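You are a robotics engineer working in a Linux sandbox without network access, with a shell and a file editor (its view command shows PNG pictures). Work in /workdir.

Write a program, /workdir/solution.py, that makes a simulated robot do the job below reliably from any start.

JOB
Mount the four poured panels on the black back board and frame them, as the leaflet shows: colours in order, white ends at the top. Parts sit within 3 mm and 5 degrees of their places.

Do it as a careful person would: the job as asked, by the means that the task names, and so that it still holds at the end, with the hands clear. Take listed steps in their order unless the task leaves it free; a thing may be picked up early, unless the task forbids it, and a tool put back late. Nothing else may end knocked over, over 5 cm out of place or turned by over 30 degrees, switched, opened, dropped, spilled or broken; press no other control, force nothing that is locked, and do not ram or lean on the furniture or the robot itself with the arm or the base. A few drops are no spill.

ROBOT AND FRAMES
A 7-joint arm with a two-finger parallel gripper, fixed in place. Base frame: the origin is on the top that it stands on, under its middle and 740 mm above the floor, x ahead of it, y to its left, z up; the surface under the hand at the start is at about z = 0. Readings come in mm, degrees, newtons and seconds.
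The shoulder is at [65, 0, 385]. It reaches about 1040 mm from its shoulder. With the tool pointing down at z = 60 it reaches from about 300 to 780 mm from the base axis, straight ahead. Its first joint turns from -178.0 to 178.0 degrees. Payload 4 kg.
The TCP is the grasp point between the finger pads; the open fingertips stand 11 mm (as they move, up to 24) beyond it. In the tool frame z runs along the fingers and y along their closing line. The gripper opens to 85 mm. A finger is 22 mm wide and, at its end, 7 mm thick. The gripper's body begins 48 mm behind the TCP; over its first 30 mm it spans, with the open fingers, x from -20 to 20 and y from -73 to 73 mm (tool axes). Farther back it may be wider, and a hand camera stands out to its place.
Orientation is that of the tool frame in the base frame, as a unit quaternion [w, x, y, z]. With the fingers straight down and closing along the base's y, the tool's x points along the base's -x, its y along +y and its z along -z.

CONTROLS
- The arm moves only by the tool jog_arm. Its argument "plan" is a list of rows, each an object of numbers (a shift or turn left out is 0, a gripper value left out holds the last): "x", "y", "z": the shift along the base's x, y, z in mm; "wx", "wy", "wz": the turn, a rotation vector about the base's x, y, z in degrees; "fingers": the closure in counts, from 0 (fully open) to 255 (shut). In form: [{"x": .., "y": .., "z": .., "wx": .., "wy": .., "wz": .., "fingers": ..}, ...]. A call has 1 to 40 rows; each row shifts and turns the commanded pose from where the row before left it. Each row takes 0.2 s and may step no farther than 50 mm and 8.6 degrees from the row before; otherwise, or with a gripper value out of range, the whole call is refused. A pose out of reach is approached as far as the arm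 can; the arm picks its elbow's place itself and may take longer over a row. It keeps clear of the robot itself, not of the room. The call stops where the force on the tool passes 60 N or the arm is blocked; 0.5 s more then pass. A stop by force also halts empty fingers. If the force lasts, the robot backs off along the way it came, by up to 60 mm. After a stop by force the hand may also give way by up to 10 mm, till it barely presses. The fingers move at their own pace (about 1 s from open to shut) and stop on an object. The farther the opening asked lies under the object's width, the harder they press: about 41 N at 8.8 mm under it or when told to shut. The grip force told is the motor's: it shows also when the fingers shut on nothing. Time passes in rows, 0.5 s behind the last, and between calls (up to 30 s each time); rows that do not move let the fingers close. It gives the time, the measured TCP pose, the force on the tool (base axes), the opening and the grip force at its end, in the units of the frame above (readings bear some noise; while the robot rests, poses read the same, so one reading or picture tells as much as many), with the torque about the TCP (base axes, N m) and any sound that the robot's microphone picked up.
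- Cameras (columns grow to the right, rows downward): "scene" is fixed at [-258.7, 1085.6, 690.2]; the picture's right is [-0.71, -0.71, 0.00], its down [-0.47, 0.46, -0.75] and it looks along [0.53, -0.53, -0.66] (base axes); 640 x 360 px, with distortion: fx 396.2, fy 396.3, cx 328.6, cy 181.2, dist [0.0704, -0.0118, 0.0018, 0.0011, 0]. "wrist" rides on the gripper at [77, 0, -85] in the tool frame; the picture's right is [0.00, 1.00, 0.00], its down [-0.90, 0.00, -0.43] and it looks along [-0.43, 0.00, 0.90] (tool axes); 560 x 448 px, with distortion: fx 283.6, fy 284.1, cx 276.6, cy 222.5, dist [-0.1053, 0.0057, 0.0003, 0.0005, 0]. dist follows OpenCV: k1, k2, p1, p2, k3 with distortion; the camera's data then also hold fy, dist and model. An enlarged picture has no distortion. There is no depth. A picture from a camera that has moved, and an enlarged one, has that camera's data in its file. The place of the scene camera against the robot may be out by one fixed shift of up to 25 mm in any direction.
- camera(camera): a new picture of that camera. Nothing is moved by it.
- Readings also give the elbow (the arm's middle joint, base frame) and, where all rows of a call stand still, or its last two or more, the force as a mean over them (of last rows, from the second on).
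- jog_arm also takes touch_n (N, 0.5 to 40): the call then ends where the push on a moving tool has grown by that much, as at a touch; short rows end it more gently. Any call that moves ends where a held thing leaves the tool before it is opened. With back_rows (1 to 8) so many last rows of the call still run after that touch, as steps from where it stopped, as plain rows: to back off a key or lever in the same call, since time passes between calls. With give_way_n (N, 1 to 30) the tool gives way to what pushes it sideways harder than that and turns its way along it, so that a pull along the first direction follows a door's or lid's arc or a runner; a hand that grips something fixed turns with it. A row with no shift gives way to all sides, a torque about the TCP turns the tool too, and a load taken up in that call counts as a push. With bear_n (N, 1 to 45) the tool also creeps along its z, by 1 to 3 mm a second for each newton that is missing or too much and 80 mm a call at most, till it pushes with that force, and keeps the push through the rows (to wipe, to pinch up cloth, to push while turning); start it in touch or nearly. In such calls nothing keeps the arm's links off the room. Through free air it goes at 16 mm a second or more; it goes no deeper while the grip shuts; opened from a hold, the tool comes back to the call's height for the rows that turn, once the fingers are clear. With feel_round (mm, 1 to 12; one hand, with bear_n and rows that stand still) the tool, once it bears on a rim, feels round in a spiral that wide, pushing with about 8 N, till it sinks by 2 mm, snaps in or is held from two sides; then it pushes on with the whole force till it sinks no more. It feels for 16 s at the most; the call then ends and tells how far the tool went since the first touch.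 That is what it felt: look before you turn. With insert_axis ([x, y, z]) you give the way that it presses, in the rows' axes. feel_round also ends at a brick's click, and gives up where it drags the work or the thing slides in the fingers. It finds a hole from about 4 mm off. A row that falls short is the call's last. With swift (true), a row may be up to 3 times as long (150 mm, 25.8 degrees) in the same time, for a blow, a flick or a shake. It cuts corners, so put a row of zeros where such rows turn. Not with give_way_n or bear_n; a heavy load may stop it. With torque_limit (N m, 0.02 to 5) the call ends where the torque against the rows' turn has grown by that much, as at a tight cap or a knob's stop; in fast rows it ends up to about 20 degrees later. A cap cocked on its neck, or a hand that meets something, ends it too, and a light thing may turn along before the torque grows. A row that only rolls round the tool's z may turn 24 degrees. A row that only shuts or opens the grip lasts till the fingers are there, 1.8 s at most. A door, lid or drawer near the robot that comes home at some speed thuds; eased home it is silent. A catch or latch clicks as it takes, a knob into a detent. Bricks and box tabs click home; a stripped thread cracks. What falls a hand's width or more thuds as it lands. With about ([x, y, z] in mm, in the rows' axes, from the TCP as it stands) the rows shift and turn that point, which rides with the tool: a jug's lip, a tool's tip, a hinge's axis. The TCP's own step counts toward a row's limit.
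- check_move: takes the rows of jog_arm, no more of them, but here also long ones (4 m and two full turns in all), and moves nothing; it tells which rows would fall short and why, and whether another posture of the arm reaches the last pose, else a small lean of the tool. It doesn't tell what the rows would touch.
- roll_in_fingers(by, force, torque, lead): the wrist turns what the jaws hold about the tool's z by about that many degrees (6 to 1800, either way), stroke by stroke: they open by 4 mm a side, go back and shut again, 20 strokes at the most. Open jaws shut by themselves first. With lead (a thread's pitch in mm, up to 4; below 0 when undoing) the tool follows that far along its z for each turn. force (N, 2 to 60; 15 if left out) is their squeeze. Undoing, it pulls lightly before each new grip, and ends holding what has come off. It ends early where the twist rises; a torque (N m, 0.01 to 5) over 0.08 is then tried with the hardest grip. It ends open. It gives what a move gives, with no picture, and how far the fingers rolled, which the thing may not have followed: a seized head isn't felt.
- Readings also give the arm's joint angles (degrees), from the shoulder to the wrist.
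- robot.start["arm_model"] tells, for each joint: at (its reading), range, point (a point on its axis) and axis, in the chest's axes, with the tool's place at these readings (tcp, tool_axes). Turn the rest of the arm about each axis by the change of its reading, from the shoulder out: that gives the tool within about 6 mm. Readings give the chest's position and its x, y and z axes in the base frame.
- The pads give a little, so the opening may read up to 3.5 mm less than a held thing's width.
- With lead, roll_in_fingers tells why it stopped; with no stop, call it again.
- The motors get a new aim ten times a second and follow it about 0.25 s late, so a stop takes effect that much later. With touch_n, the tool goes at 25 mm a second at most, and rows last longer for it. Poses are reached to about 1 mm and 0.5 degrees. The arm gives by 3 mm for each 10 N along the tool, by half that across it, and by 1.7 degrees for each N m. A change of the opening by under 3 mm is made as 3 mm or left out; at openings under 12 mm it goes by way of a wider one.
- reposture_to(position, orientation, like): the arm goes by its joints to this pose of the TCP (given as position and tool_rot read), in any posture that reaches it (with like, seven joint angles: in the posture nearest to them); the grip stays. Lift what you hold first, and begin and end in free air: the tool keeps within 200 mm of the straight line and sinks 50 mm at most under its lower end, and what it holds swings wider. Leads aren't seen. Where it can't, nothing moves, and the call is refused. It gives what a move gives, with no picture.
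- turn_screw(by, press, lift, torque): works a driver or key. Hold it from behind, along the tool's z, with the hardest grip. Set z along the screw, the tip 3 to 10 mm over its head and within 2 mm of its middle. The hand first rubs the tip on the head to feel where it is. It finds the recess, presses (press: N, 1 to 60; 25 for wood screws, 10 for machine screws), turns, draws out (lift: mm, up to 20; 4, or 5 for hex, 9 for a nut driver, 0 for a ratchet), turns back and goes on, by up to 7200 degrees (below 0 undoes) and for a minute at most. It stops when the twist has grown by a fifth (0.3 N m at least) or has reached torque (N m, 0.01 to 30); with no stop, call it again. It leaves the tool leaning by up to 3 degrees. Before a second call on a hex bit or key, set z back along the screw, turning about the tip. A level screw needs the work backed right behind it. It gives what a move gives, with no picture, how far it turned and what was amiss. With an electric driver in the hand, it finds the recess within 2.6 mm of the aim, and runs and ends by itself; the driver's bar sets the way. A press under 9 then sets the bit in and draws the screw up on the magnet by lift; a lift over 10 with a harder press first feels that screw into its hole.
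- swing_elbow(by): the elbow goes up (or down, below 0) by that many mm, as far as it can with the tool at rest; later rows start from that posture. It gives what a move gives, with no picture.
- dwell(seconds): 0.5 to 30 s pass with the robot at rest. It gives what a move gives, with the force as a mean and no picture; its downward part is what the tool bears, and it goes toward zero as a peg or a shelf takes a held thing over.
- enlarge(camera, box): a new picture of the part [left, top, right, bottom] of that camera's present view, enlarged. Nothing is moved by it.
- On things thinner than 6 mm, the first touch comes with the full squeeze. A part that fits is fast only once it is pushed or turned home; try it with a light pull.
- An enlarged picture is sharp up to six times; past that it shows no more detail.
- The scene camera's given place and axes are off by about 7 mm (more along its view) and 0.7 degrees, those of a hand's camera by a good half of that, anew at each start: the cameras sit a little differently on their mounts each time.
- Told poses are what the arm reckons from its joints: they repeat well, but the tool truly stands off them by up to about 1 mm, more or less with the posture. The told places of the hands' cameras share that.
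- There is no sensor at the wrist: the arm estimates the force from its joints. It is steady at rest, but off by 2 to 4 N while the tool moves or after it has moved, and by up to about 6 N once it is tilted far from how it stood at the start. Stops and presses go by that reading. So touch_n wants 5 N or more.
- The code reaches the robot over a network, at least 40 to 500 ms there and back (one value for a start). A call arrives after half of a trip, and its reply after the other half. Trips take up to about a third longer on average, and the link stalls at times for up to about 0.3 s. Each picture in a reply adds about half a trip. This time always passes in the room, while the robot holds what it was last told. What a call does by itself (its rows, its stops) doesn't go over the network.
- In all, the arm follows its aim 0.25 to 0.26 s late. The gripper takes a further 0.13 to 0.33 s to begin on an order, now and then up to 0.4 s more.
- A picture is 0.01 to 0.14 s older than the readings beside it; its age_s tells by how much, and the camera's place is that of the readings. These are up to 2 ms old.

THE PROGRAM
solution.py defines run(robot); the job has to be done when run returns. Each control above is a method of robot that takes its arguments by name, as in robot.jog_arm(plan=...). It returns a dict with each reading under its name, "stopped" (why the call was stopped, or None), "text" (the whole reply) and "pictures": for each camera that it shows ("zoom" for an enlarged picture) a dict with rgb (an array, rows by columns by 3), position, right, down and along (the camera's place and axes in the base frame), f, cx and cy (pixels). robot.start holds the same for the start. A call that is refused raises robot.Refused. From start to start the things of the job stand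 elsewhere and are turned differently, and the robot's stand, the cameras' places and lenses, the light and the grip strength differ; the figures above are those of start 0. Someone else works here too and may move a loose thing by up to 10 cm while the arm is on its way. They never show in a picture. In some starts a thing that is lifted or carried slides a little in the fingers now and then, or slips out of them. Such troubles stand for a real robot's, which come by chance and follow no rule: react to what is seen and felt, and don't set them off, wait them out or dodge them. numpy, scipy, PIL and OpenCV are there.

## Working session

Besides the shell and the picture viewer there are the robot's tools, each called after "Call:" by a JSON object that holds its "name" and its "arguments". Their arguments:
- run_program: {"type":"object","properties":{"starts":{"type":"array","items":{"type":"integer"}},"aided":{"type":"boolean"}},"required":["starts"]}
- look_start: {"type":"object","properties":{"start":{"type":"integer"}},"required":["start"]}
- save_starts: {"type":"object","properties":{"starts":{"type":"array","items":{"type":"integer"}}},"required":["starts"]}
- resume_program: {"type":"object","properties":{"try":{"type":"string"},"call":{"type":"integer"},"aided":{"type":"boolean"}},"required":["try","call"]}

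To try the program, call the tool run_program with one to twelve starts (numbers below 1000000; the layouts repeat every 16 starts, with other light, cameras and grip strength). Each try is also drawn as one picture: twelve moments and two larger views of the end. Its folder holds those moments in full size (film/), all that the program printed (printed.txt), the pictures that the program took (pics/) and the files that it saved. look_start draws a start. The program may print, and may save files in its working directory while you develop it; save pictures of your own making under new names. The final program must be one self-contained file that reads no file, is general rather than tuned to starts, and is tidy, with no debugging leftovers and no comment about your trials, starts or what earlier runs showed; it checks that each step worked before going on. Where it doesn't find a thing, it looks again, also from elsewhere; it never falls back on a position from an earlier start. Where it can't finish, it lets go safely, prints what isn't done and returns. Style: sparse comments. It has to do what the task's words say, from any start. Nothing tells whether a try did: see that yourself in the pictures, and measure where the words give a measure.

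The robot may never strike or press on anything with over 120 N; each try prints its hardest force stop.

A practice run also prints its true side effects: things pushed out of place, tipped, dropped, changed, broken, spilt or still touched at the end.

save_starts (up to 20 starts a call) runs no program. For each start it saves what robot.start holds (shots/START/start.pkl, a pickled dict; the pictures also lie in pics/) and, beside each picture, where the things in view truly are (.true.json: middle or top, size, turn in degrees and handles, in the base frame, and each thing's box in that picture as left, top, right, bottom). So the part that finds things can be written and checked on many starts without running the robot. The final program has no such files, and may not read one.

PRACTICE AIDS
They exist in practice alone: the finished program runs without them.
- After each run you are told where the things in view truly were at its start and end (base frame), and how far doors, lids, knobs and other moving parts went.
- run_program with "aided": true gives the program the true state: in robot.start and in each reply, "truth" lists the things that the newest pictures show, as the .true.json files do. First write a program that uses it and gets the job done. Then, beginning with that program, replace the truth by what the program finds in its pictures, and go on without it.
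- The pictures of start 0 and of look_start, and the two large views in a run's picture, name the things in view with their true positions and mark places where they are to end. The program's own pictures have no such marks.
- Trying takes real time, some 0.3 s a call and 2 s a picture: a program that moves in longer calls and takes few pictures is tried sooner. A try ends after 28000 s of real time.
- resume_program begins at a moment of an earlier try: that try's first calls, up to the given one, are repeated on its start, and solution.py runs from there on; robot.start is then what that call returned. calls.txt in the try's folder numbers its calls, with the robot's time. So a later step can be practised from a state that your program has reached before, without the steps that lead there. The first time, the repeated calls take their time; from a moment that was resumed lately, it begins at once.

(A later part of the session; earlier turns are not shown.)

View /workdir/t1.png

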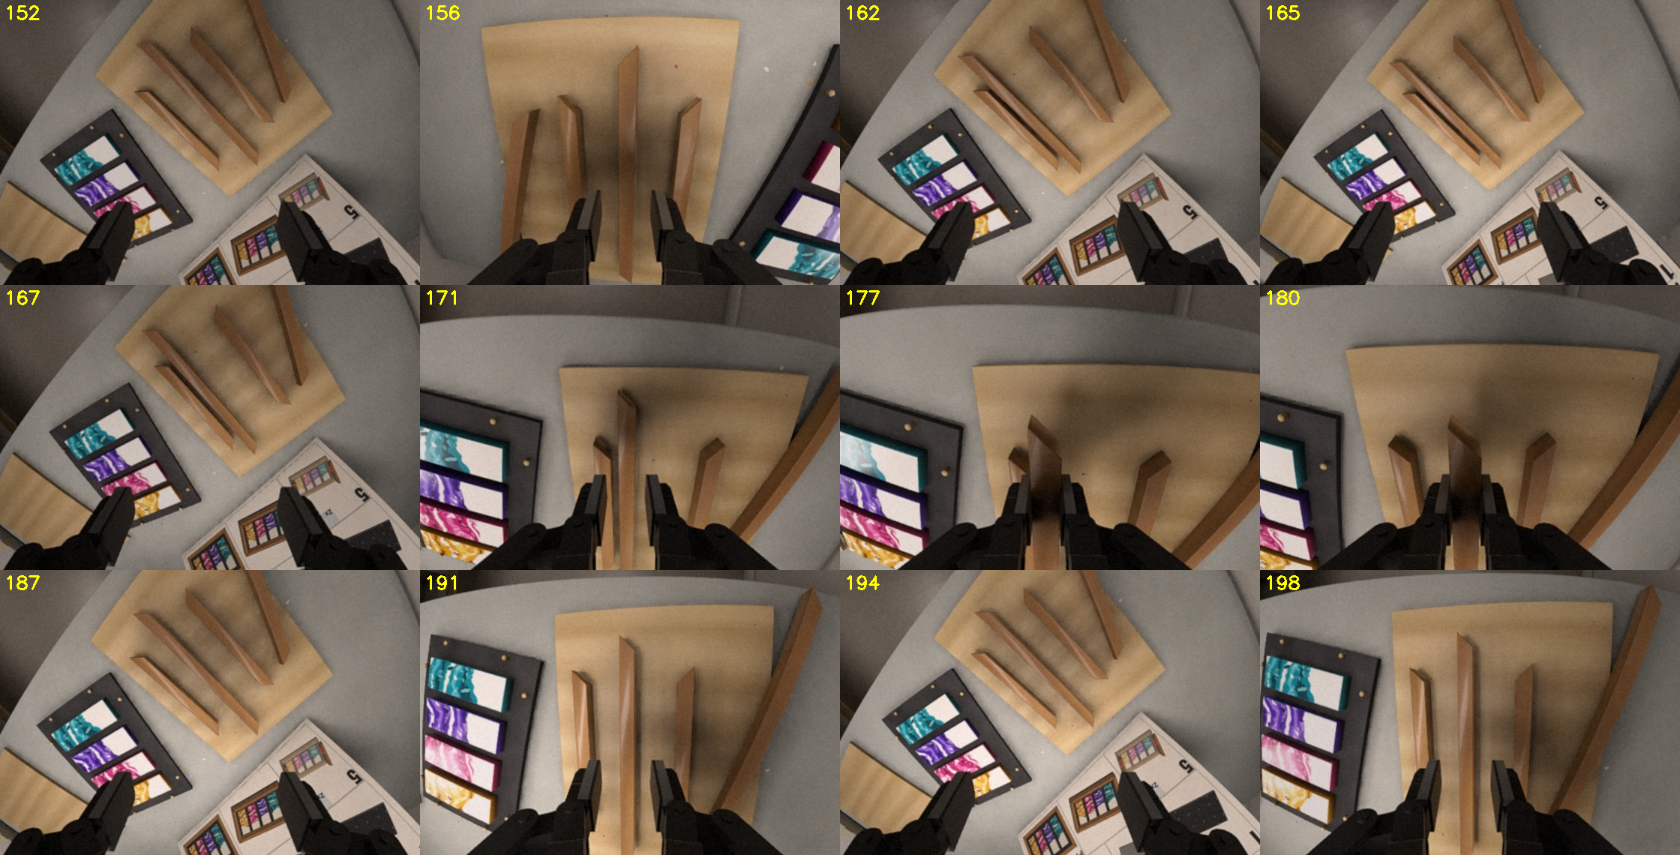

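```bash
cd /workdir && ls && wc -l v.py r.py dev.py h.py && cat build.sh && cat dev.py && cat sm.sh
```

```text
__pycache__
ba.py
ba4.pkl
build.sh
cal.pkl
dev.py
dr.py
e1.py
e2.py
e3.py
e4.py
e5.py
e6.py
h.py
lib0.py
m_scene.png
m_wrist.png
parts.pkl
pics
r.py
runs
shots
sm.sh
solution.py
st.py
start0
t.py
t1.png
t2.png
tab.py
tab2.py
tv1.py
tv2.py
tv3.py
tv4.py
tv5.py
tv6.py
v.py
  594 v.py
  713 r.py
   37 dev.py
   34 h.py
 1378 total
#!/bin/bash
cd /workdir
if [ "$1" = final ]; then cat v.py r.py | grep -v '#DEV$' > solution.py; else cat v.py r.py dev.py > solution.py; fi
python3 -m py_compile solution.py && wc -l solution.py


# ---- dev only
import pickle, traceback, time as _time
np.set_printoptions(precision=2, suppress=True, linewidth=200)
_LOG = None
def log(*a):
    def f(x):
        if isinstance(x, (float, np.floating)): return '%.2f' % x
        if isinstance(x, (list, tuple)): return '(' + ', '.join(f(y) for y in x) + ')'
        return str(x)
    print(*[f(x) for x in a], file=_LOG, flush=True)
class _Rec:
    def __init__(s, robot):
        s._r = robot; s.start = robot.start; s.Refused = robot.Refused; s.calls = [('start', {}, s._strip(robot.start))]; s.t = _time.process_time()
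    def _strip(s, r):
        r = dict(r); r.pop('text', None)
        if r.get('pictures'): r['pictures'] = {k: dict(p, rgb=cv2.imencode('.png', np.asarray(p['rgb']))[1]) for k, p in r['pictures'].items()}
        return r
    def __getattr__(s, name):
        def call(**k):
            r = getattr(s._r, name)(**k); s.calls.append((name, k, s._strip(r)))
            if 'position' in r and name != 'check_move':
                extra = {a: b for a, b in r.items() if a not in ('stopped', 'text', 'clock', 'position', 'tool_rot', 'force', 'ft_torque', 'width', 'grasp_force', 'joint angles', 'elbow', "joints allow a turn about the tool's z of", 'chest position', 'chest axes', 'truth', 'pictures', 'mean force')}
                log('   #%d' % (len(s.calls) - 1), name[:3], len(k.get('plan', [])), {a: b for a, b in k.items() if a != 'plan'} or '', 't', r['clock'], str(r['position']), 'F', str(r['force']), 'w', r['width'], r['grasp_force'], 'J', str([int(x) for x in r['joint angles']]), 'Ez', int(r['elbow'][2]), (r['stopped'] or '')[:90], extra or '')
            else: log('   #%d' % (len(s.calls) - 1), name, k.get('box', k.get('camera')))
            return r
        return call
_run = run
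def run(robot):
    global _LOG
    _LOG = open('log.txt', 'w'); rec = _Rec(robot)
    try: _run(rec)
    except Exception:
        log(traceback.format_exc()); print(traceback.format_exc()[-600:])
    finally:
        log('cpu', _time.process_time() - rec.t); pickle.dump(rec.calls, open('rec.pkl', 'wb'))
#!/bin/bash
# summary of runs: sm.sh 011
for d in runs/$1_*; do echo "== $d $(grep -c '^   #' $d/log.txt) calls; pushes $(grep -c '^push' $d/log.txt); sights $(grep -c '^miss' $d/log.txt); insp $(grep '^inspect' $d/log.txt | tail -8 | sed 's/.*error \([0-9.]*\).*/\1/' | tr '\n' ' ')"; awk '/^=====/{k=$2} /^TROUBLE|^grasp False|^set_down|Error|out of reach|heard|^roll_over|^push.*height ([4-9]|1[0-9])\./{print "   " k ": " substr($0,1,'${2:-130}')}' $d/log.txt | head -${3:-14}; done
```

```bash
cd /workdir && cat v.py
```

```text
"""Mount four poured panels on a pegged back board and frame them with four mitred rails.

Lengths are in mm and angles in degrees. Poses are 4 x 4 matrices in the base frame.
"""
import itertools
from collections import namedtuple
from functools import lru_cache

import cv2
import numpy as np
from scipy.optimize import least_squares
from scipy.spatial import ConvexHull
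from scipy.spatial.transform import Rotation


# ---------------------------------------------------------------- geometry

def pose(x=0., y=0., z=0., yaw=0., pitch=0., roll=0.):
    T = np.eye(4)
    T[:3, :3] = Rotation.from_euler('ZYX', [yaw, pitch, roll], degrees=True).as_matrix()
    T[:3, 3] = x, y, z
    return T


def twist(v):
    T = np.eye(4)
    T[:3, :3] = Rotation.from_rotvec(v[3:], degrees=True).as_matrix()
    T[:3, 3] = v[:3]
    return T


def untwist(T):
    return np.r_[T[:3, 3], Rotation.from_matrix(T[:3, :3]).as_rotvec(degrees=True)]


def inv(T):
    return np.linalg.inv(T)


def apply(T, points):
    return np.asarray(points, float) @ T[:3, :3].T + T[:3, 3]


def shifted(T, d):
    return pose(*d) @ T


def heading(T):
    return np.degrees(np.arctan2(T[1, 0], T[0, 0]))


def slope(T):
    return np.degrees(np.arccos(np.clip(T[2, 2], -1, 1)))


def wrap(angle):
    return (angle + 180) % 360 - 180


def norm(v):
    return np.linalg.norm(v, axis=-1)


def ramp(x, low, high):
    return np.clip((x - low) / (high - low), 0, 1)


def grid(*axes):
    return np.array(list(itertools.product(*axes)), float)


class Solid:
    """A convex body, with its edges cut into short segments."""

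    def __init__(self, corners, step=11.):
        self.corners = np.asarray(corners, float)
        planes = ConvexHull(self.corners).equations
        self.planes = planes[np.unique(planes.round(5) + 0., axis=0, return_index=True)[1]]
        on = abs(self.corners @ self.planes[:, :3].T + self.planes[:, 3]) < 1e-3
        mid, half, faces = [], [], []
        for i, j in itertools.combinations(range(len(on)), 2):
            shared = np.nonzero(on[i] & on[j])[0]
            if len(shared) == 2:
                a, d = self.corners[i], self.corners[j] - self.corners[i]
                count = max(2, round(norm(d) / step))
                margin = min(1.5 / norm(d), .2)
                cuts = np.linspace(margin, 1 - margin, count + 1)
                for t0, t1 in zip(cuts, cuts[1:]):
                    mid.append(a + d * (t0 + t1) / 2)
                    half.append(d * (t1 - t0) / 2)
                    faces.append(shared)
        self.mid, self.half, self.faces = np.array(mid), np.array(half), np.array(faces)
        self.skin = np.vstack([self.corners, self.mid])

    def distance(self, T, points):
        """Lower bound of the points' distance from the body; below zero inside it."""
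        return (apply(inv(T), points) @ self.planes[:, :3].T + self.planes[:, 3]).max(-1)

    def hides(self, T, eye, points, margin=1.):
        back = inv(T)
        eye = apply(back, eye)
        gap = eye @ self.planes[:, :3].T + self.planes[:, 3] - margin
        rate = (apply(back, points) - eye) @ self.planes[:, :3].T
        t = -gap / np.where(abs(rate) < 1e-9, 1e-9, rate)
        enter = np.where(rate < 0, t, 0).max(-1)
        return enter < np.where(rate < 0, 1, t).min(-1).clip(max=1)

    def edges(self, T, eye, outline_only=False):
        """Middles, half lengths and weights of the edge segments that face the eye."""
        ray = apply(inv(T), eye) - self.mid
        facing = np.einsum('nfk,nk->nf', self.planes[self.faces, :3], ray / norm(ray)[:, None])
        outline = (facing.max(1) > 0) & (facing.min(1) <= 0)
        crease = (facing.min(1) > 0) & (not outline_only)
        keep = outline | crease
        weight = np.where(abs(facing).min(1) < .07, .3, 1.) * np.where(facing.max(1) < .12, .3, 1.)
        return self.mid[keep], self.half[keep], weight[keep]


def block(x, y, z):
    return Solid(grid([-x / 2, x / 2], [-y / 2, y / 2], [-z / 2, z / 2]))


def mitred(length):
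    """A rail; its long, outer face is at +y."""
    return Solid([[sx * (length / 2 - cut), y, z] for sx in (-1, 1)
                  for cut, y in ((0, 7.9), (15.8, -7.9)) for z in (-11, 11)])


# ---------------------------------------------------------------- the kit, as the leaflet shows it

BOARD_THICK, PEG_TOP, PEG_RADIUS, TRAY_TOP = 11., 20., 3., 9.
BOARD = Solid(grid([-135, 135], [-95, 95], [0, BOARD_THICK]))
TRAY = Solid(grid([-160, 160], [-120, 120], [0, TRAY_TOP]), step=25.)
PEG = Solid(grid([-PEG_RADIUS, PEG_RADIUS], [-PEG_RADIUS, PEG_RADIUS], [BOARD_THICK, PEG_TOP]))
PEGS = np.vstack([grid([-x, x], [-y, y], [0]) for x, y in ((28, 40), (84, 40), (90, 87), (127, 50))])
PANEL = block(129.5, 41.5, 16)  # its white end is at +x
COLOURS = ('teal', 'purple', 'pink', 'gold')
SOLIDS = {**dict.fromkeys(COLOURS, PANEL), 'long': mitred(267.8), 'short': mitred(187.8)}
HOLE_X = {**dict.fromkeys(COLOURS, 40.), 'long': 90., 'short': 50.}
# The leaflet leans back from its front edge and faces +x.
LEAFLET = Solid([[x, y, z] for x, z in ((0, 0), (-135, 265), (-193, 0)) for y in (-210, 210)], step=30.)


def size(kind):
    return np.ptp(SOLIDS[kind].corners, axis=0)


# ---------------------------------------------------------------- the hand

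def finger_reach(width):
    """How far the fingertips stand beyond the TCP at this opening."""
    return np.sqrt(57 ** 2 - (width / 2 - 5.5) ** 2) - 32.4


@lru_cache(maxsize=None)
def hand_solids(width):
    tip, w = finger_reach(width), width / 2
    sections = ([(11, w, tip), (11, w + 7.5, tip), (11, w, tip - 17), (11, w + 7.5, tip - 17)],
                [(11, w, tip - 17), (11, w + 13, tip - 17), (11, w, tip - 38), (14, w + 22, tip - 38)],
                [(19, w + 1, tip - 41), (14, w + 32, tip - 47), (19, 7, -78), (14, 68, -68), (14, 68, -90)])
    solids = [Solid([[sx * x, side * y, z] for x, y, z in section for sx in (-1, 1)], step=6.)
              for section in sections for side in (-1, 1)]
    return solids + [Solid(grid([-20, 20], [-25, 25], [-50, -70])), Solid(grid([-36, 36], [-42, 42], [-70, -150]))]


def hand_skin(width):
    return np.vstack([solid.skin for solid in hand_solids(width)])


# ---------------------------------------------------------------- pictures

class View:
    """A picture and its camera. `mount` corrects the told camera pose, `grey` the colour cast."""

    def __init__(self, picture, mount=np.eye(4), grey=(0., 0.), blockers=()):
        axes = np.array([picture['right'], picture['down'], picture['along']], float).T
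        self.told = np.eye(4)
        self.told[:3, :3] = Rotation.from_matrix(axes).as_matrix()
        self.told[:3, 3] = picture['position']
        self.set_mount(mount)
        self.focal = np.array([picture['f'], picture.get('fy', picture['f'])], float)
        self.centre = np.array([picture['cx'], picture['cy']], float)
        self.dist = np.asarray(picture.get('dist', np.zeros(5)), float)
        self.rgb = cv2.GaussianBlur(np.asarray(picture['rgb'], np.float32), (0, 0), .6)
        self.extent = np.array(self.rgb.shape[1::-1])
        self.grey, self.blockers = grey, list(blockers)

    def set_mount(self, mount):
        self.pose = self.told @ mount
        self.eye = self.pose[:3, 3]

    def project(self, points):
        c = (points - self.eye) @ self.pose[:3, :3]
        depth = np.maximum(c[..., 2], 1.)
        x, y = c[..., 0] / depth, c[..., 1] / depth
        k1, k2, p1, p2, k3 = self.dist
        r2 = np.minimum(x * x + y * y, 2.5)
        gain = 1 + r2 * (k1 + r2 * (k2 + r2 * k3))
        return np.stack([x * gain + 2 * p1 * x * y + p2 * (r2 + 2 * x * x),
                         y * gain + 2 * p2 * x * y + p1 * (r2 + 2 * y * y)], -1) * self.focal + self.centre

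    def sees(self, points, bodies=(), border=3):
        u = self.project(points)
        seen = ((u > border) & (u < self.extent - 1 - border)).all(-1)
        for solid, T in [*self.blockers, *bodies]:
            if seen.any():
                seen[seen] = ~solid.hides(T, self.eye, points[seen])
        return seen

    def pixels(self, u):
        flat = u.reshape(len(u), -1, 2).astype(np.float32)
        rgb = cv2.remap(self.rgb, flat, None, cv2.INTER_LINEAR, borderMode=cv2.BORDER_REPLICATE)
        return rgb.reshape(*u.shape[:-1], 3)

    def tones(self, points):
        """Log brightness, log red over green and log green over blue at these points."""
        r, g, b = np.moveaxis(np.log(self.pixels(self.project(points)) + 8), -1, 0)
        return g, r - g - self.grey[0], g - b - self.grey[1]

    def box(self, points, margin=8):
        u = self.project(points)
        low = np.clip(u.min(0) - margin, 0, self.extent - 40)
        high = np.clip(u.max(0) + margin, low + 40, self.extent)
        return [int(v) for v in (*low, *high)]


def likeness(kind, a, b):
    """How much the two colour ratios look like this material, from 0 to 1."""
    if kind == 'teal':
        return ramp(-a, .08, .2) * ramp(-a - abs(b), 0, .05)
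    if kind == 'purple':
        return ramp(-b, .06, .18) * ramp(-.9 * b - a, 0, .04) * ramp(a, -.1, -.04)
    if kind == 'pink':
        return ramp(a, .06, .18) * ramp(a + .9 * b, 0, .04) * ramp(-b - .15 * a, -.04, .01)
    if kind == 'gold':
        return ramp(b - np.maximum(2 * a, .32), 0, .15) * ramp(a, 0, .06)
    if kind == 'white':
        return ramp(np.hypot(a, .6 * (b - .04)), .11, .06)
    if kind == 'tray':
        return ramp(a, .05, .09) * ramp(a, .24, .19) * ramp(b, .11, .17) * ramp(b, .5, .4)
    return ramp(a, .17, .24) * ramp(b - .6 * a, 0, .06) * ramp(2.3 * a - b, 0, .1)


# ---------------------------------------------------------------- rough search on a level plane

def scan(view, centre, radius, z, layers, score, angles, cell=2.5, count=3):
    """Best (score, pose) of a pattern of boxes, slid and turned over the plane at height z."""
    n = int(radius / cell)
    steps = np.arange(-n, n + 1) * cell
    xs, ys = np.meshgrid(steps, steps)
    points = np.dstack([xs + centre[0], ys + centre[1], np.full_like(xs, z)])
    few = points[::3, ::3]
    seen = cv2.resize(view.sees(few).astype(np.float32), xs.shape) > .5
    maps = np.dstack([m * seen for m in layers(*view.tones(points))] + [seen]).astype(np.float32)
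    pad = int(190 / cell)
    found = []
    for angle in angles:
        turn = cv2.getRotationMatrix2D((n, n), float(angle), 1.)
        turn[:, 2] += pad
        sums = cv2.integral(cv2.warpAffine(maps, turn, (2 * (n + pad) + 1,) * 2), sdepth=cv2.CV_32F)

        def mean(layer, x0, x1, y0, y1):
            i0, i1, j0, j1 = (pad + int(np.floor(v / cell + 1)) for v in (x0, x1, y0, y1))
            part = lambda j, i: sums[j:j + 2 * n + 1, i:i + 2 * n + 1, layer]
            return (part(j1, i1) - part(j0, i1) - part(j1, i0) + part(j0, i0)) / ((i1 - i0) * (j1 - j0))

        values = score(mean).astype(np.float32)
        for _ in range(count):
            _, best, _, at = cv2.minMaxLoc(values)
            found.append((best, pose(*centre[:2], z, angle) @ pose(steps[at[0]], steps[at[1]])))
            cv2.circle(values, at, int(25 / cell), -9., -1)
    found.sort(key=lambda f: -f[0])
    distinct = []
    for value, T in found:
        if len(distinct) < count and all(norm(T[:2, 3] - U[:2, 3]) > 28 for _, U in distinct):
            distinct.append((value, T))
    return distinct


def rim(mean, layer, x, y, depth):
    return [mean(layer, x, x + depth, -y, y), mean(layer, -x - depth, -x, -y, y),
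            mean(layer, -x, x, y, y + depth), mean(layer, -x, x, -y - depth, -y)]


def spot_board(view, centre, radius, cell=4.):
    def score(mean):
        inside = np.max([mean(0, x, x + 120, y, y + 80) for x in (-120, 0) for y in (-80, 0)], 0)
        around = np.sort([(light + 1e-3) / (seen + 1e-3) for light, seen in
                          zip(rim(mean, 0, 142, 102, 14), rim(mean, -1, 142, 102, 14))], 0)
        whole = mean(-1, -125, 125, -85, 85) > .97
        return whole * (around[:3].mean(0) - inside - 2 * mean(1, -120, 120, -80, 80))

    layers = lambda light, a, b: [light - 3, ramp(np.hypot(a, b), .2, .4)]
    found = scan(view, centre, radius, BOARD_THICK, layers, score, range(0, 180, 4), cell, count=6)
    return [shifted(T, (0, 0, -BOARD_THICK)) for value, T in found if value > .2]


def spot_trays(view, centre, radius, cell=5.):
    def score(mean):
        return mean(0, -155, 155, -115, 115) - np.mean(rim(mean, 0, 165, 125, 20), 0)

    layers = lambda light, a, b: [np.maximum(likeness('tray', a, b), likeness('long', a, b))]
    found = scan(view, centre, radius, TRAY_TOP, layers, score, range(0, 180, 3), cell, count=12)
    trays = []
    for value, T in found:
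        if value > .45 and all(norm(T[:2, 3] - U[:2, 3]) > 220 for U in trays):
            trays.append(shifted(T, (0, 0, -TRAY_TOP)))
    return trays[:2]


def spot_leaflet(view, board):
    """The pose at which a white sheet of the leaflet's size stands out best near the board."""
    def sheet(across, up):
        return np.array([[-135 * u / 297, a, 265 * u / 297] for a in across for u in up])

    wide, high = np.linspace(-190, 190, 9), np.linspace(20, 277, 7)
    inner = np.vstack([sheet(wide, [5, 292]), sheet([-205, 205], high)])
    outer = np.vstack([sheet(wide, [-7, 304]), sheet([-217, 217], high)])
    drawing = sheet(np.linspace(85, 175, 8), np.linspace(35, 65, 3))

    def best(candidates):
        turn = np.exp(1j * np.radians(candidates[:, 2:]))

        def tones(points):
            flat = candidates[:, :1] + 1j * candidates[:, 1:2] + turn * (points[:, 0] + 1j * points[:, 1])
            return view.tones(np.dstack([flat.real, flat.imag, 0 * flat.real + points[:, 2]]))

        light, a, b = tones(inner)
        value = np.clip(light - tones(outer)[0], -.2, .25).mean(1) - .3 * ramp(np.hypot(a, b), .15, .3).mean(1)
        value += .1 * ramp(np.hypot(*tones(drawing)[1:]), .15, .4).mean(1)
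        return value.max(), candidates[value.argmax()]

    steps = np.arange(-440, 441, 10)
    places = grid(steps, steps)
    found = []
    for yaw in range(0, 360, 4):
        behind = -places @ pose(yaw=yaw)[:2, 0]
        near = places[(behind > 60) & (behind < 380) & (abs(places @ pose(yaw=yaw)[:2, 1]) < 260)] + board[:2, 3]
        if (view.eye[:2] - near.mean(0)) @ pose(yaw=yaw)[:2, 0] > 0:
            found.append(best(np.c_[near, np.full(len(near), yaw)]))
    fine = grid(range(-12, 13, 3), range(-12, 13, 3), range(-4, 5))
    value, (x, y, yaw) = max((best(at + fine) for _, at in sorted(found, key=lambda f: -f[0])[:6]), key=lambda f: f[0])
    return value, pose(x, y, 0, yaw)


def spot_parts(view, kind, centre, radius, z=19., cell=2.5, count=3):
    """Level guesses at parts of this kind, as (score, pose)."""
    half = size(kind)[0] / 2

    def panel(mean):
        paint = mean(0, -65, 20, -20, 20)
        beside = mean(0, -65, 20, 27, 37) + mean(0, -65, 20, -37, -27) + mean(0, -80, -70, -20, 20)
        return (paint - .4 * beside) * (.7 + .3 * mean(1, 35, 62, -17, 17))

    def rail(mean):
        thirds = np.linspace(14 - half, half - 14, 4)
        inside = np.array([mean(0, x0, x1, -7, 7) for x0, x1 in zip(thirds, thirds[1:])])
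        beside = mean(0, -half, half, 13, 22) + mean(0, -half, half, -22, -13)
        beyond = mean(0, half + 2, half + 24, -6, 6) + mean(0, -half - 24, -half - 2, -6, 6)
        return .7 * inside.mean(0) + .3 * inside.min(0) - .3 * beside - .35 * beyond

    layers = lambda light, a, b: [likeness(kind, a, b), likeness('white', a, b)]
    if kind in COLOURS:
        found = scan(view, centre, radius, z, layers, panel, range(0, 360, 6), cell, count)
    else:
        found = scan(view, centre, radius, z, layers, rail, np.arange(0, 180, 2.5), cell, count)
    return [f for f in found if f[0] > (.1 if kind in COLOURS else .3)]


# ---------------------------------------------------------------- fitting models to edges

OPPONENT = np.array([[1 / 3, 1 / 3, 1 / 3], [1.6, -1.6, 0], [0, 1., -1.]], np.float32)


def edge_peaks(view, mid, half, reach, peaks=4):
    """The strongest edges across each segment: their offsets in mm and their strengths."""
    along = view.project(mid[:, None] + half[:, None] * np.linspace(-1, 1, 9)[:, None])
    at = along[:, 4]
    tangent = along[:, -1] - along[:, 0]
    normal = tangent[:, ::-1] * [1, -1] / (norm(tangent)[:, None] + 1e-9)
    gradient = np.einsum('nkj,nj->nk', view.project(mid[:, None] + .1 * np.eye(3)) - at[:, None], normal) / .1
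    scale = norm(gradient) + 1e-9
    n = int(np.clip(reach * np.median(scale), 2, 40)) + 3
    across = np.arange(-n, n + 1)[:, None] * normal[:, None, None]
    profile = view.pixels(along[:, :, None] + across).mean(1) @ OPPONENT.T
    change = norm(profile[:, 2:] - profile[:, :-2])
    level = profile[..., 0].mean(1, keepdims=True) + 25
    before, here, after = change[:, :-2], change[:, 1:-1], change[:, 2:]
    strength = np.where((here > before) & (here >= after), here / level, 0)
    offset = np.arange(2 - n, n - 1) + .5 * (after - before) / np.maximum(2 * here - before - after, 1e-6)
    best = np.argsort(-strength, axis=1)[:, :peaks]
    strength = np.take_along_axis(strength, best, 1)
    offset = np.where(strength > 0, np.take_along_axis(offset, best, 1), 0)
    return dict(offset=offset / scale[:, None], strength=strength ** 2 / (strength ** 2 + .07 ** 2),
                direction=gradient / scale[:, None], scale=scale, at=at, normal=normal)


def measure(model, T, views, reach):
    """Edge evidence of all views for a model, which lists its segments for a view and a pose."""
    rows = []
    for index, view in enumerate(views):
        mid, half, weight = model(view, T)
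        if len(mid):
            row = edge_peaks(view, apply(T, mid), half @ T[:3, :3].T, reach)
            rows.append(dict(row, mid=mid, half=half, weight=weight, view=np.full(len(mid), index)))
    return {key: np.concatenate([row[key] for row in rows]) for key in rows[0]} if rows else None


def match(evidence, moved, spread):
    """For each segment the likeliest edge's offset, and the trust in it."""
    sigma = np.maximum(spread, .7 / evidence['scale'])[:, None]
    odds = evidence['strength'] * np.exp(-.5 * ((evidence['offset'] - moved[:, None]) / sigma) ** 2)
    total = odds.sum(1)
    sharp = odds ** 2 + 1e-30
    return (sharp * evidence['offset']).sum(1) / sharp.sum(1), total / (total + .25)


def fit(model, T, views, leeway, spreads=(3., 1.5, .7, .3), prior=None):
    """Move a model onto the edges in the views. `leeway` bounds each of its six freedoms."""
    prior = T if prior is None else prior
    stiffness = np.diag(1 / np.square(leeway, dtype=float))
    evidence = None
    for spread in spreads:
        evidence = measure(model, T, views, 2.5 * spread + .5)
        if evidence is None:
            break
        d = evidence['direction'] @ T[:3, :3]
        J = np.hstack([d, np.radians(np.cross(evidence['mid'], d))])
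        noise = np.maximum(.5 * spread + .1, .5 / evidence['scale'])
        pull, step = untwist(inv(T) @ prior), np.zeros(6)
        for _ in range(5):
            target, trust = match(evidence, J @ step, spread)
            JW = J.T * (trust * evidence['weight'] / noise ** 2)
            step = np.linalg.solve(JW @ J + stiffness, JW @ target + stiffness @ pull)
        T = T @ twist(step)
        evidence['target'], evidence['trust'] = match(evidence, J @ step, spread)
        miss = abs(evidence['offset'] - (J @ step)[:, None]) / np.maximum(.5, 1.2 / evidence['scale'])[:, None]
        evidence['hit'] = (evidence['strength'] * ramp(miss, 1.5, .5)).max(1)
    return T, evidence


def share(evidence, chosen=True):
    """The share of the chosen segments that lie on an edge."""
    if evidence is None:
        return 0.
    weight = evidence['weight'] * chosen
    return float(weight @ evidence['hit'] / (weight.sum() + .5))


def solid_model(solid, others=(), outline_only=False):
    def model(view, T):
        mid, half, weight = solid.edges(T, view.eye, outline_only)
        seen = view.sees(apply(T, mid), others)
        return mid[seen], half[seen], weight[seen]
    return model


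def board_model(mounted=(), pegs=PEGS):
    """The board's outline, the pegs' rims and the parts on it, given as (kind, pose on the board)."""
    turn = np.radians(np.arange(0, 360, 45))
    ring = np.c_[np.cos(turn), np.sin(turn), 0 * turn]
    rims = (pegs[:, None] + ring * PEG_RADIUS + [0, 0, PEG_TOP - 1]).reshape(-1, 3)
    tangents = np.tile(ring[:, [1, 0, 2]] * [-.5, .5, 0], (len(pegs), 1))

    def model(view, T):
        bodies = [(SOLIDS[kind], T @ place) for kind, place in mounted]
        mid, half, weight = BOARD.edges(T, view.eye, outline_only=True)
        groups = [(mid, half, weight, bodies), (rims, tangents, np.full(len(rims), .6), bodies)]
        for i, (kind, place) in enumerate(mounted):
            mid, half, weight = SOLIDS[kind].edges(T @ place, view.eye, outline_only=True)
            groups.append((apply(place, mid), half @ place[:3, :3].T, .2 * weight, bodies[:i] + bodies[i + 1:]))
        seen = np.concatenate([view.sees(apply(T, group[0]), group[3]) for group in groups])
        return [np.concatenate([group[k] for group in groups])[seen] for k in range(3)]
    return model


def on_pegs(evidence):
    return norm(evidence['half']) < 1


def calibrate(views, fits):
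    """The camera's true mount and the board's pose that explain all views of the board."""
    first = fits[0][0]
    mount, T = np.eye(4), pose(*first[:2, 3], 0, heading(first))
    for _ in range(2):
        def residuals(v):
            rows = [v[:6] / [6, 6, 6, 1, 1, 1]]
            for view, (_, e) in zip(views, fits):
                view.set_mount(twist(v[:6]))
                u = view.project(apply(T @ pose(v[6], v[7], 0, v[8]), e['mid']))
                error = ((u - e['at']) * e['normal']).sum(1) / e['scale'] - e['target']
                rows.append(error * np.sqrt(e['trust'] * e['weight']) / .3)
            return np.concatenate(rows)

        solution = least_squares(residuals, np.r_[untwist(mount), 0, 0, 0], loss='soft_l1')
        v = solution.x
        error = .3 * np.median(abs(residuals(v)))
        mount, T = twist(v[:6]), T @ pose(v[6], v[7], 0, v[8])
        fits = [fit(board_model(), T, [view], [1, 1, 1, .3, .3, .3], (.7, .3)) for view in views]
    return mount, T, error


# ---------------------------------------------------------------- parts in pictures

def surface_points(kind, T, view):
    """Points on the faces that the view sees; of a panel's poured face only the painted stretch."""
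    length, width, height = size(kind)
    xs = np.linspace(-.38 * length, .38 * length, 15)
    eye = apply(inv(T), view.eye)
    faces = []
    for axis, extent, other in ((2, height, width), (1, width, height)):
        side = np.sign(eye[axis])
        if abs(eye[axis]) - extent / 2 > .25 * norm(eye):
            painted = xs[xs < 12] if kind in COLOURS and axis == 2 and side > 0 else xs
            across = np.linspace(-.3 * other, .3 * other, 5)
            flat = [side * extent / 2]
            faces.append(grid(painted, across, flat) if axis == 2 else grid(painted, flat, across))
    points = apply(T, np.vstack(faces)) if faces else np.zeros((0, 3))
    return points[view.sees(points)]


def colour_share(kind, T, views, points=None):
    values = []
    for view in views:
        at = surface_points(kind, T, view) if points is None else apply(T, points)
        at = at[view.sees(at)]
        if len(at):
            values.append(likeness(kind, *view.tones(at)[1:]))
    return float(np.concatenate(values).mean()) if values else 0.


def end_to_end(evidence):
    """From 0 to 1: how well the sides of a part and its better end lie on edges."""
    if evidence is None:
        return 0.
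    crosswise = abs(evidence['half'][:, 0]) < .9 * norm(evidence['half'])
    return .6 * share(evidence, ~crosswise) + .4 * share(evidence, crosswise)


def grade(kind, T, views, evidence):
    """From 0 to 1: how well a fitted part agrees with the pictures in its edges, ends and colour."""
    if evidence is None:
        return 0.
    crosswise = abs(evidence['half'][:, 0]) < .9 * norm(evidence['half'])
    ends = [share(evidence, crosswise & (side * evidence['mid'][:, 0] > 0)) for side in (-1, 1)]
    value = .5 * share(evidence, ~crosswise) + .15 * max(ends) + .35 * min(ends)
    value *= ramp(colour_share(kind, T, views), *((-.05, .2) if kind in COLOURS else (0, .5)))
    if kind in COLOURS and abs(T[2, 2]) > .5:
        up = np.sign(T[2, 2])
        painted = colour_share(kind, T, views, grid([48, 52, 56, 60], [-12, -6, 0, 6, 12], [8 * up]))
        value *= 1 - .7 * (painted if up > 0 else 1 - painted)
    return float(value)


def fit_part(kind, guesses, views, others=(), leeway=(15, 15, 10, 8, 8, 10), enough=.9, keep=3):
    """The best (grade, pose) reached from these guesses."""
    model = solid_model(SOLIDS[kind], others)
    results = []
    for guess in guesses:
        T, evidence = fit(model, guess, views, leeway)
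        results.append((grade(kind, T, views, evidence), T))
        if results[-1][0] > enough:
            break
    results.sort(key=lambda result: -result[0])
    for _, guess in results[:keep]:
        T, evidence = fit(model, guess, views, leeway, (1.5, .7, .3))
        results.append((grade(kind, T, views, evidence), T))
    return max(results, key=lambda result: result[0])


def at_height(T, eye, z):
    """The same guess, moved along the line of sight to another height."""
    ray = T[:3, 3] - eye
    return shifted(T, ray * (z - T[2, 3]) / ray[2])


def upright_guesses(kind, T, eye):
    rest = size(kind)[2] / 2
    return [at_height(T, eye, floor + rest) @ pose(x, yaw=flip) for floor in (TRAY_TOP, 0) for x in (0, 6, -6)
            for flip in ((0,) if kind in COLOURS else (0, 180))]


def tumbled_guesses(kind, T, eye):
    _, width, height = size(kind)
    guesses = []
    for floor, pitch in ((TRAY_TOP, 0), (0, 0), (20, 0), (30, 0), (14, 7), (14, -7), (22, 12), (22, -12)):
        for roll in (0, 90, -90, 180, 18, -18) if kind in COLOURS else (0, 90, -90, 25, -25):
            base = at_height(T, eye, floor + (width if abs(roll) == 90 else height) / 2)
            if kind in COLOURS:
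                guesses += [base @ pose(x, pitch=pitch, roll=roll) for x in ((0, -22) if abs(roll) > 45 else (0,))]
            else:
                guesses += [base @ pose(pitch=pitch) @ pose(yaw=flip, roll=roll)
                            for flip in ((0,) if abs(roll) == 90 else (0, 180))]
    return guesses
```

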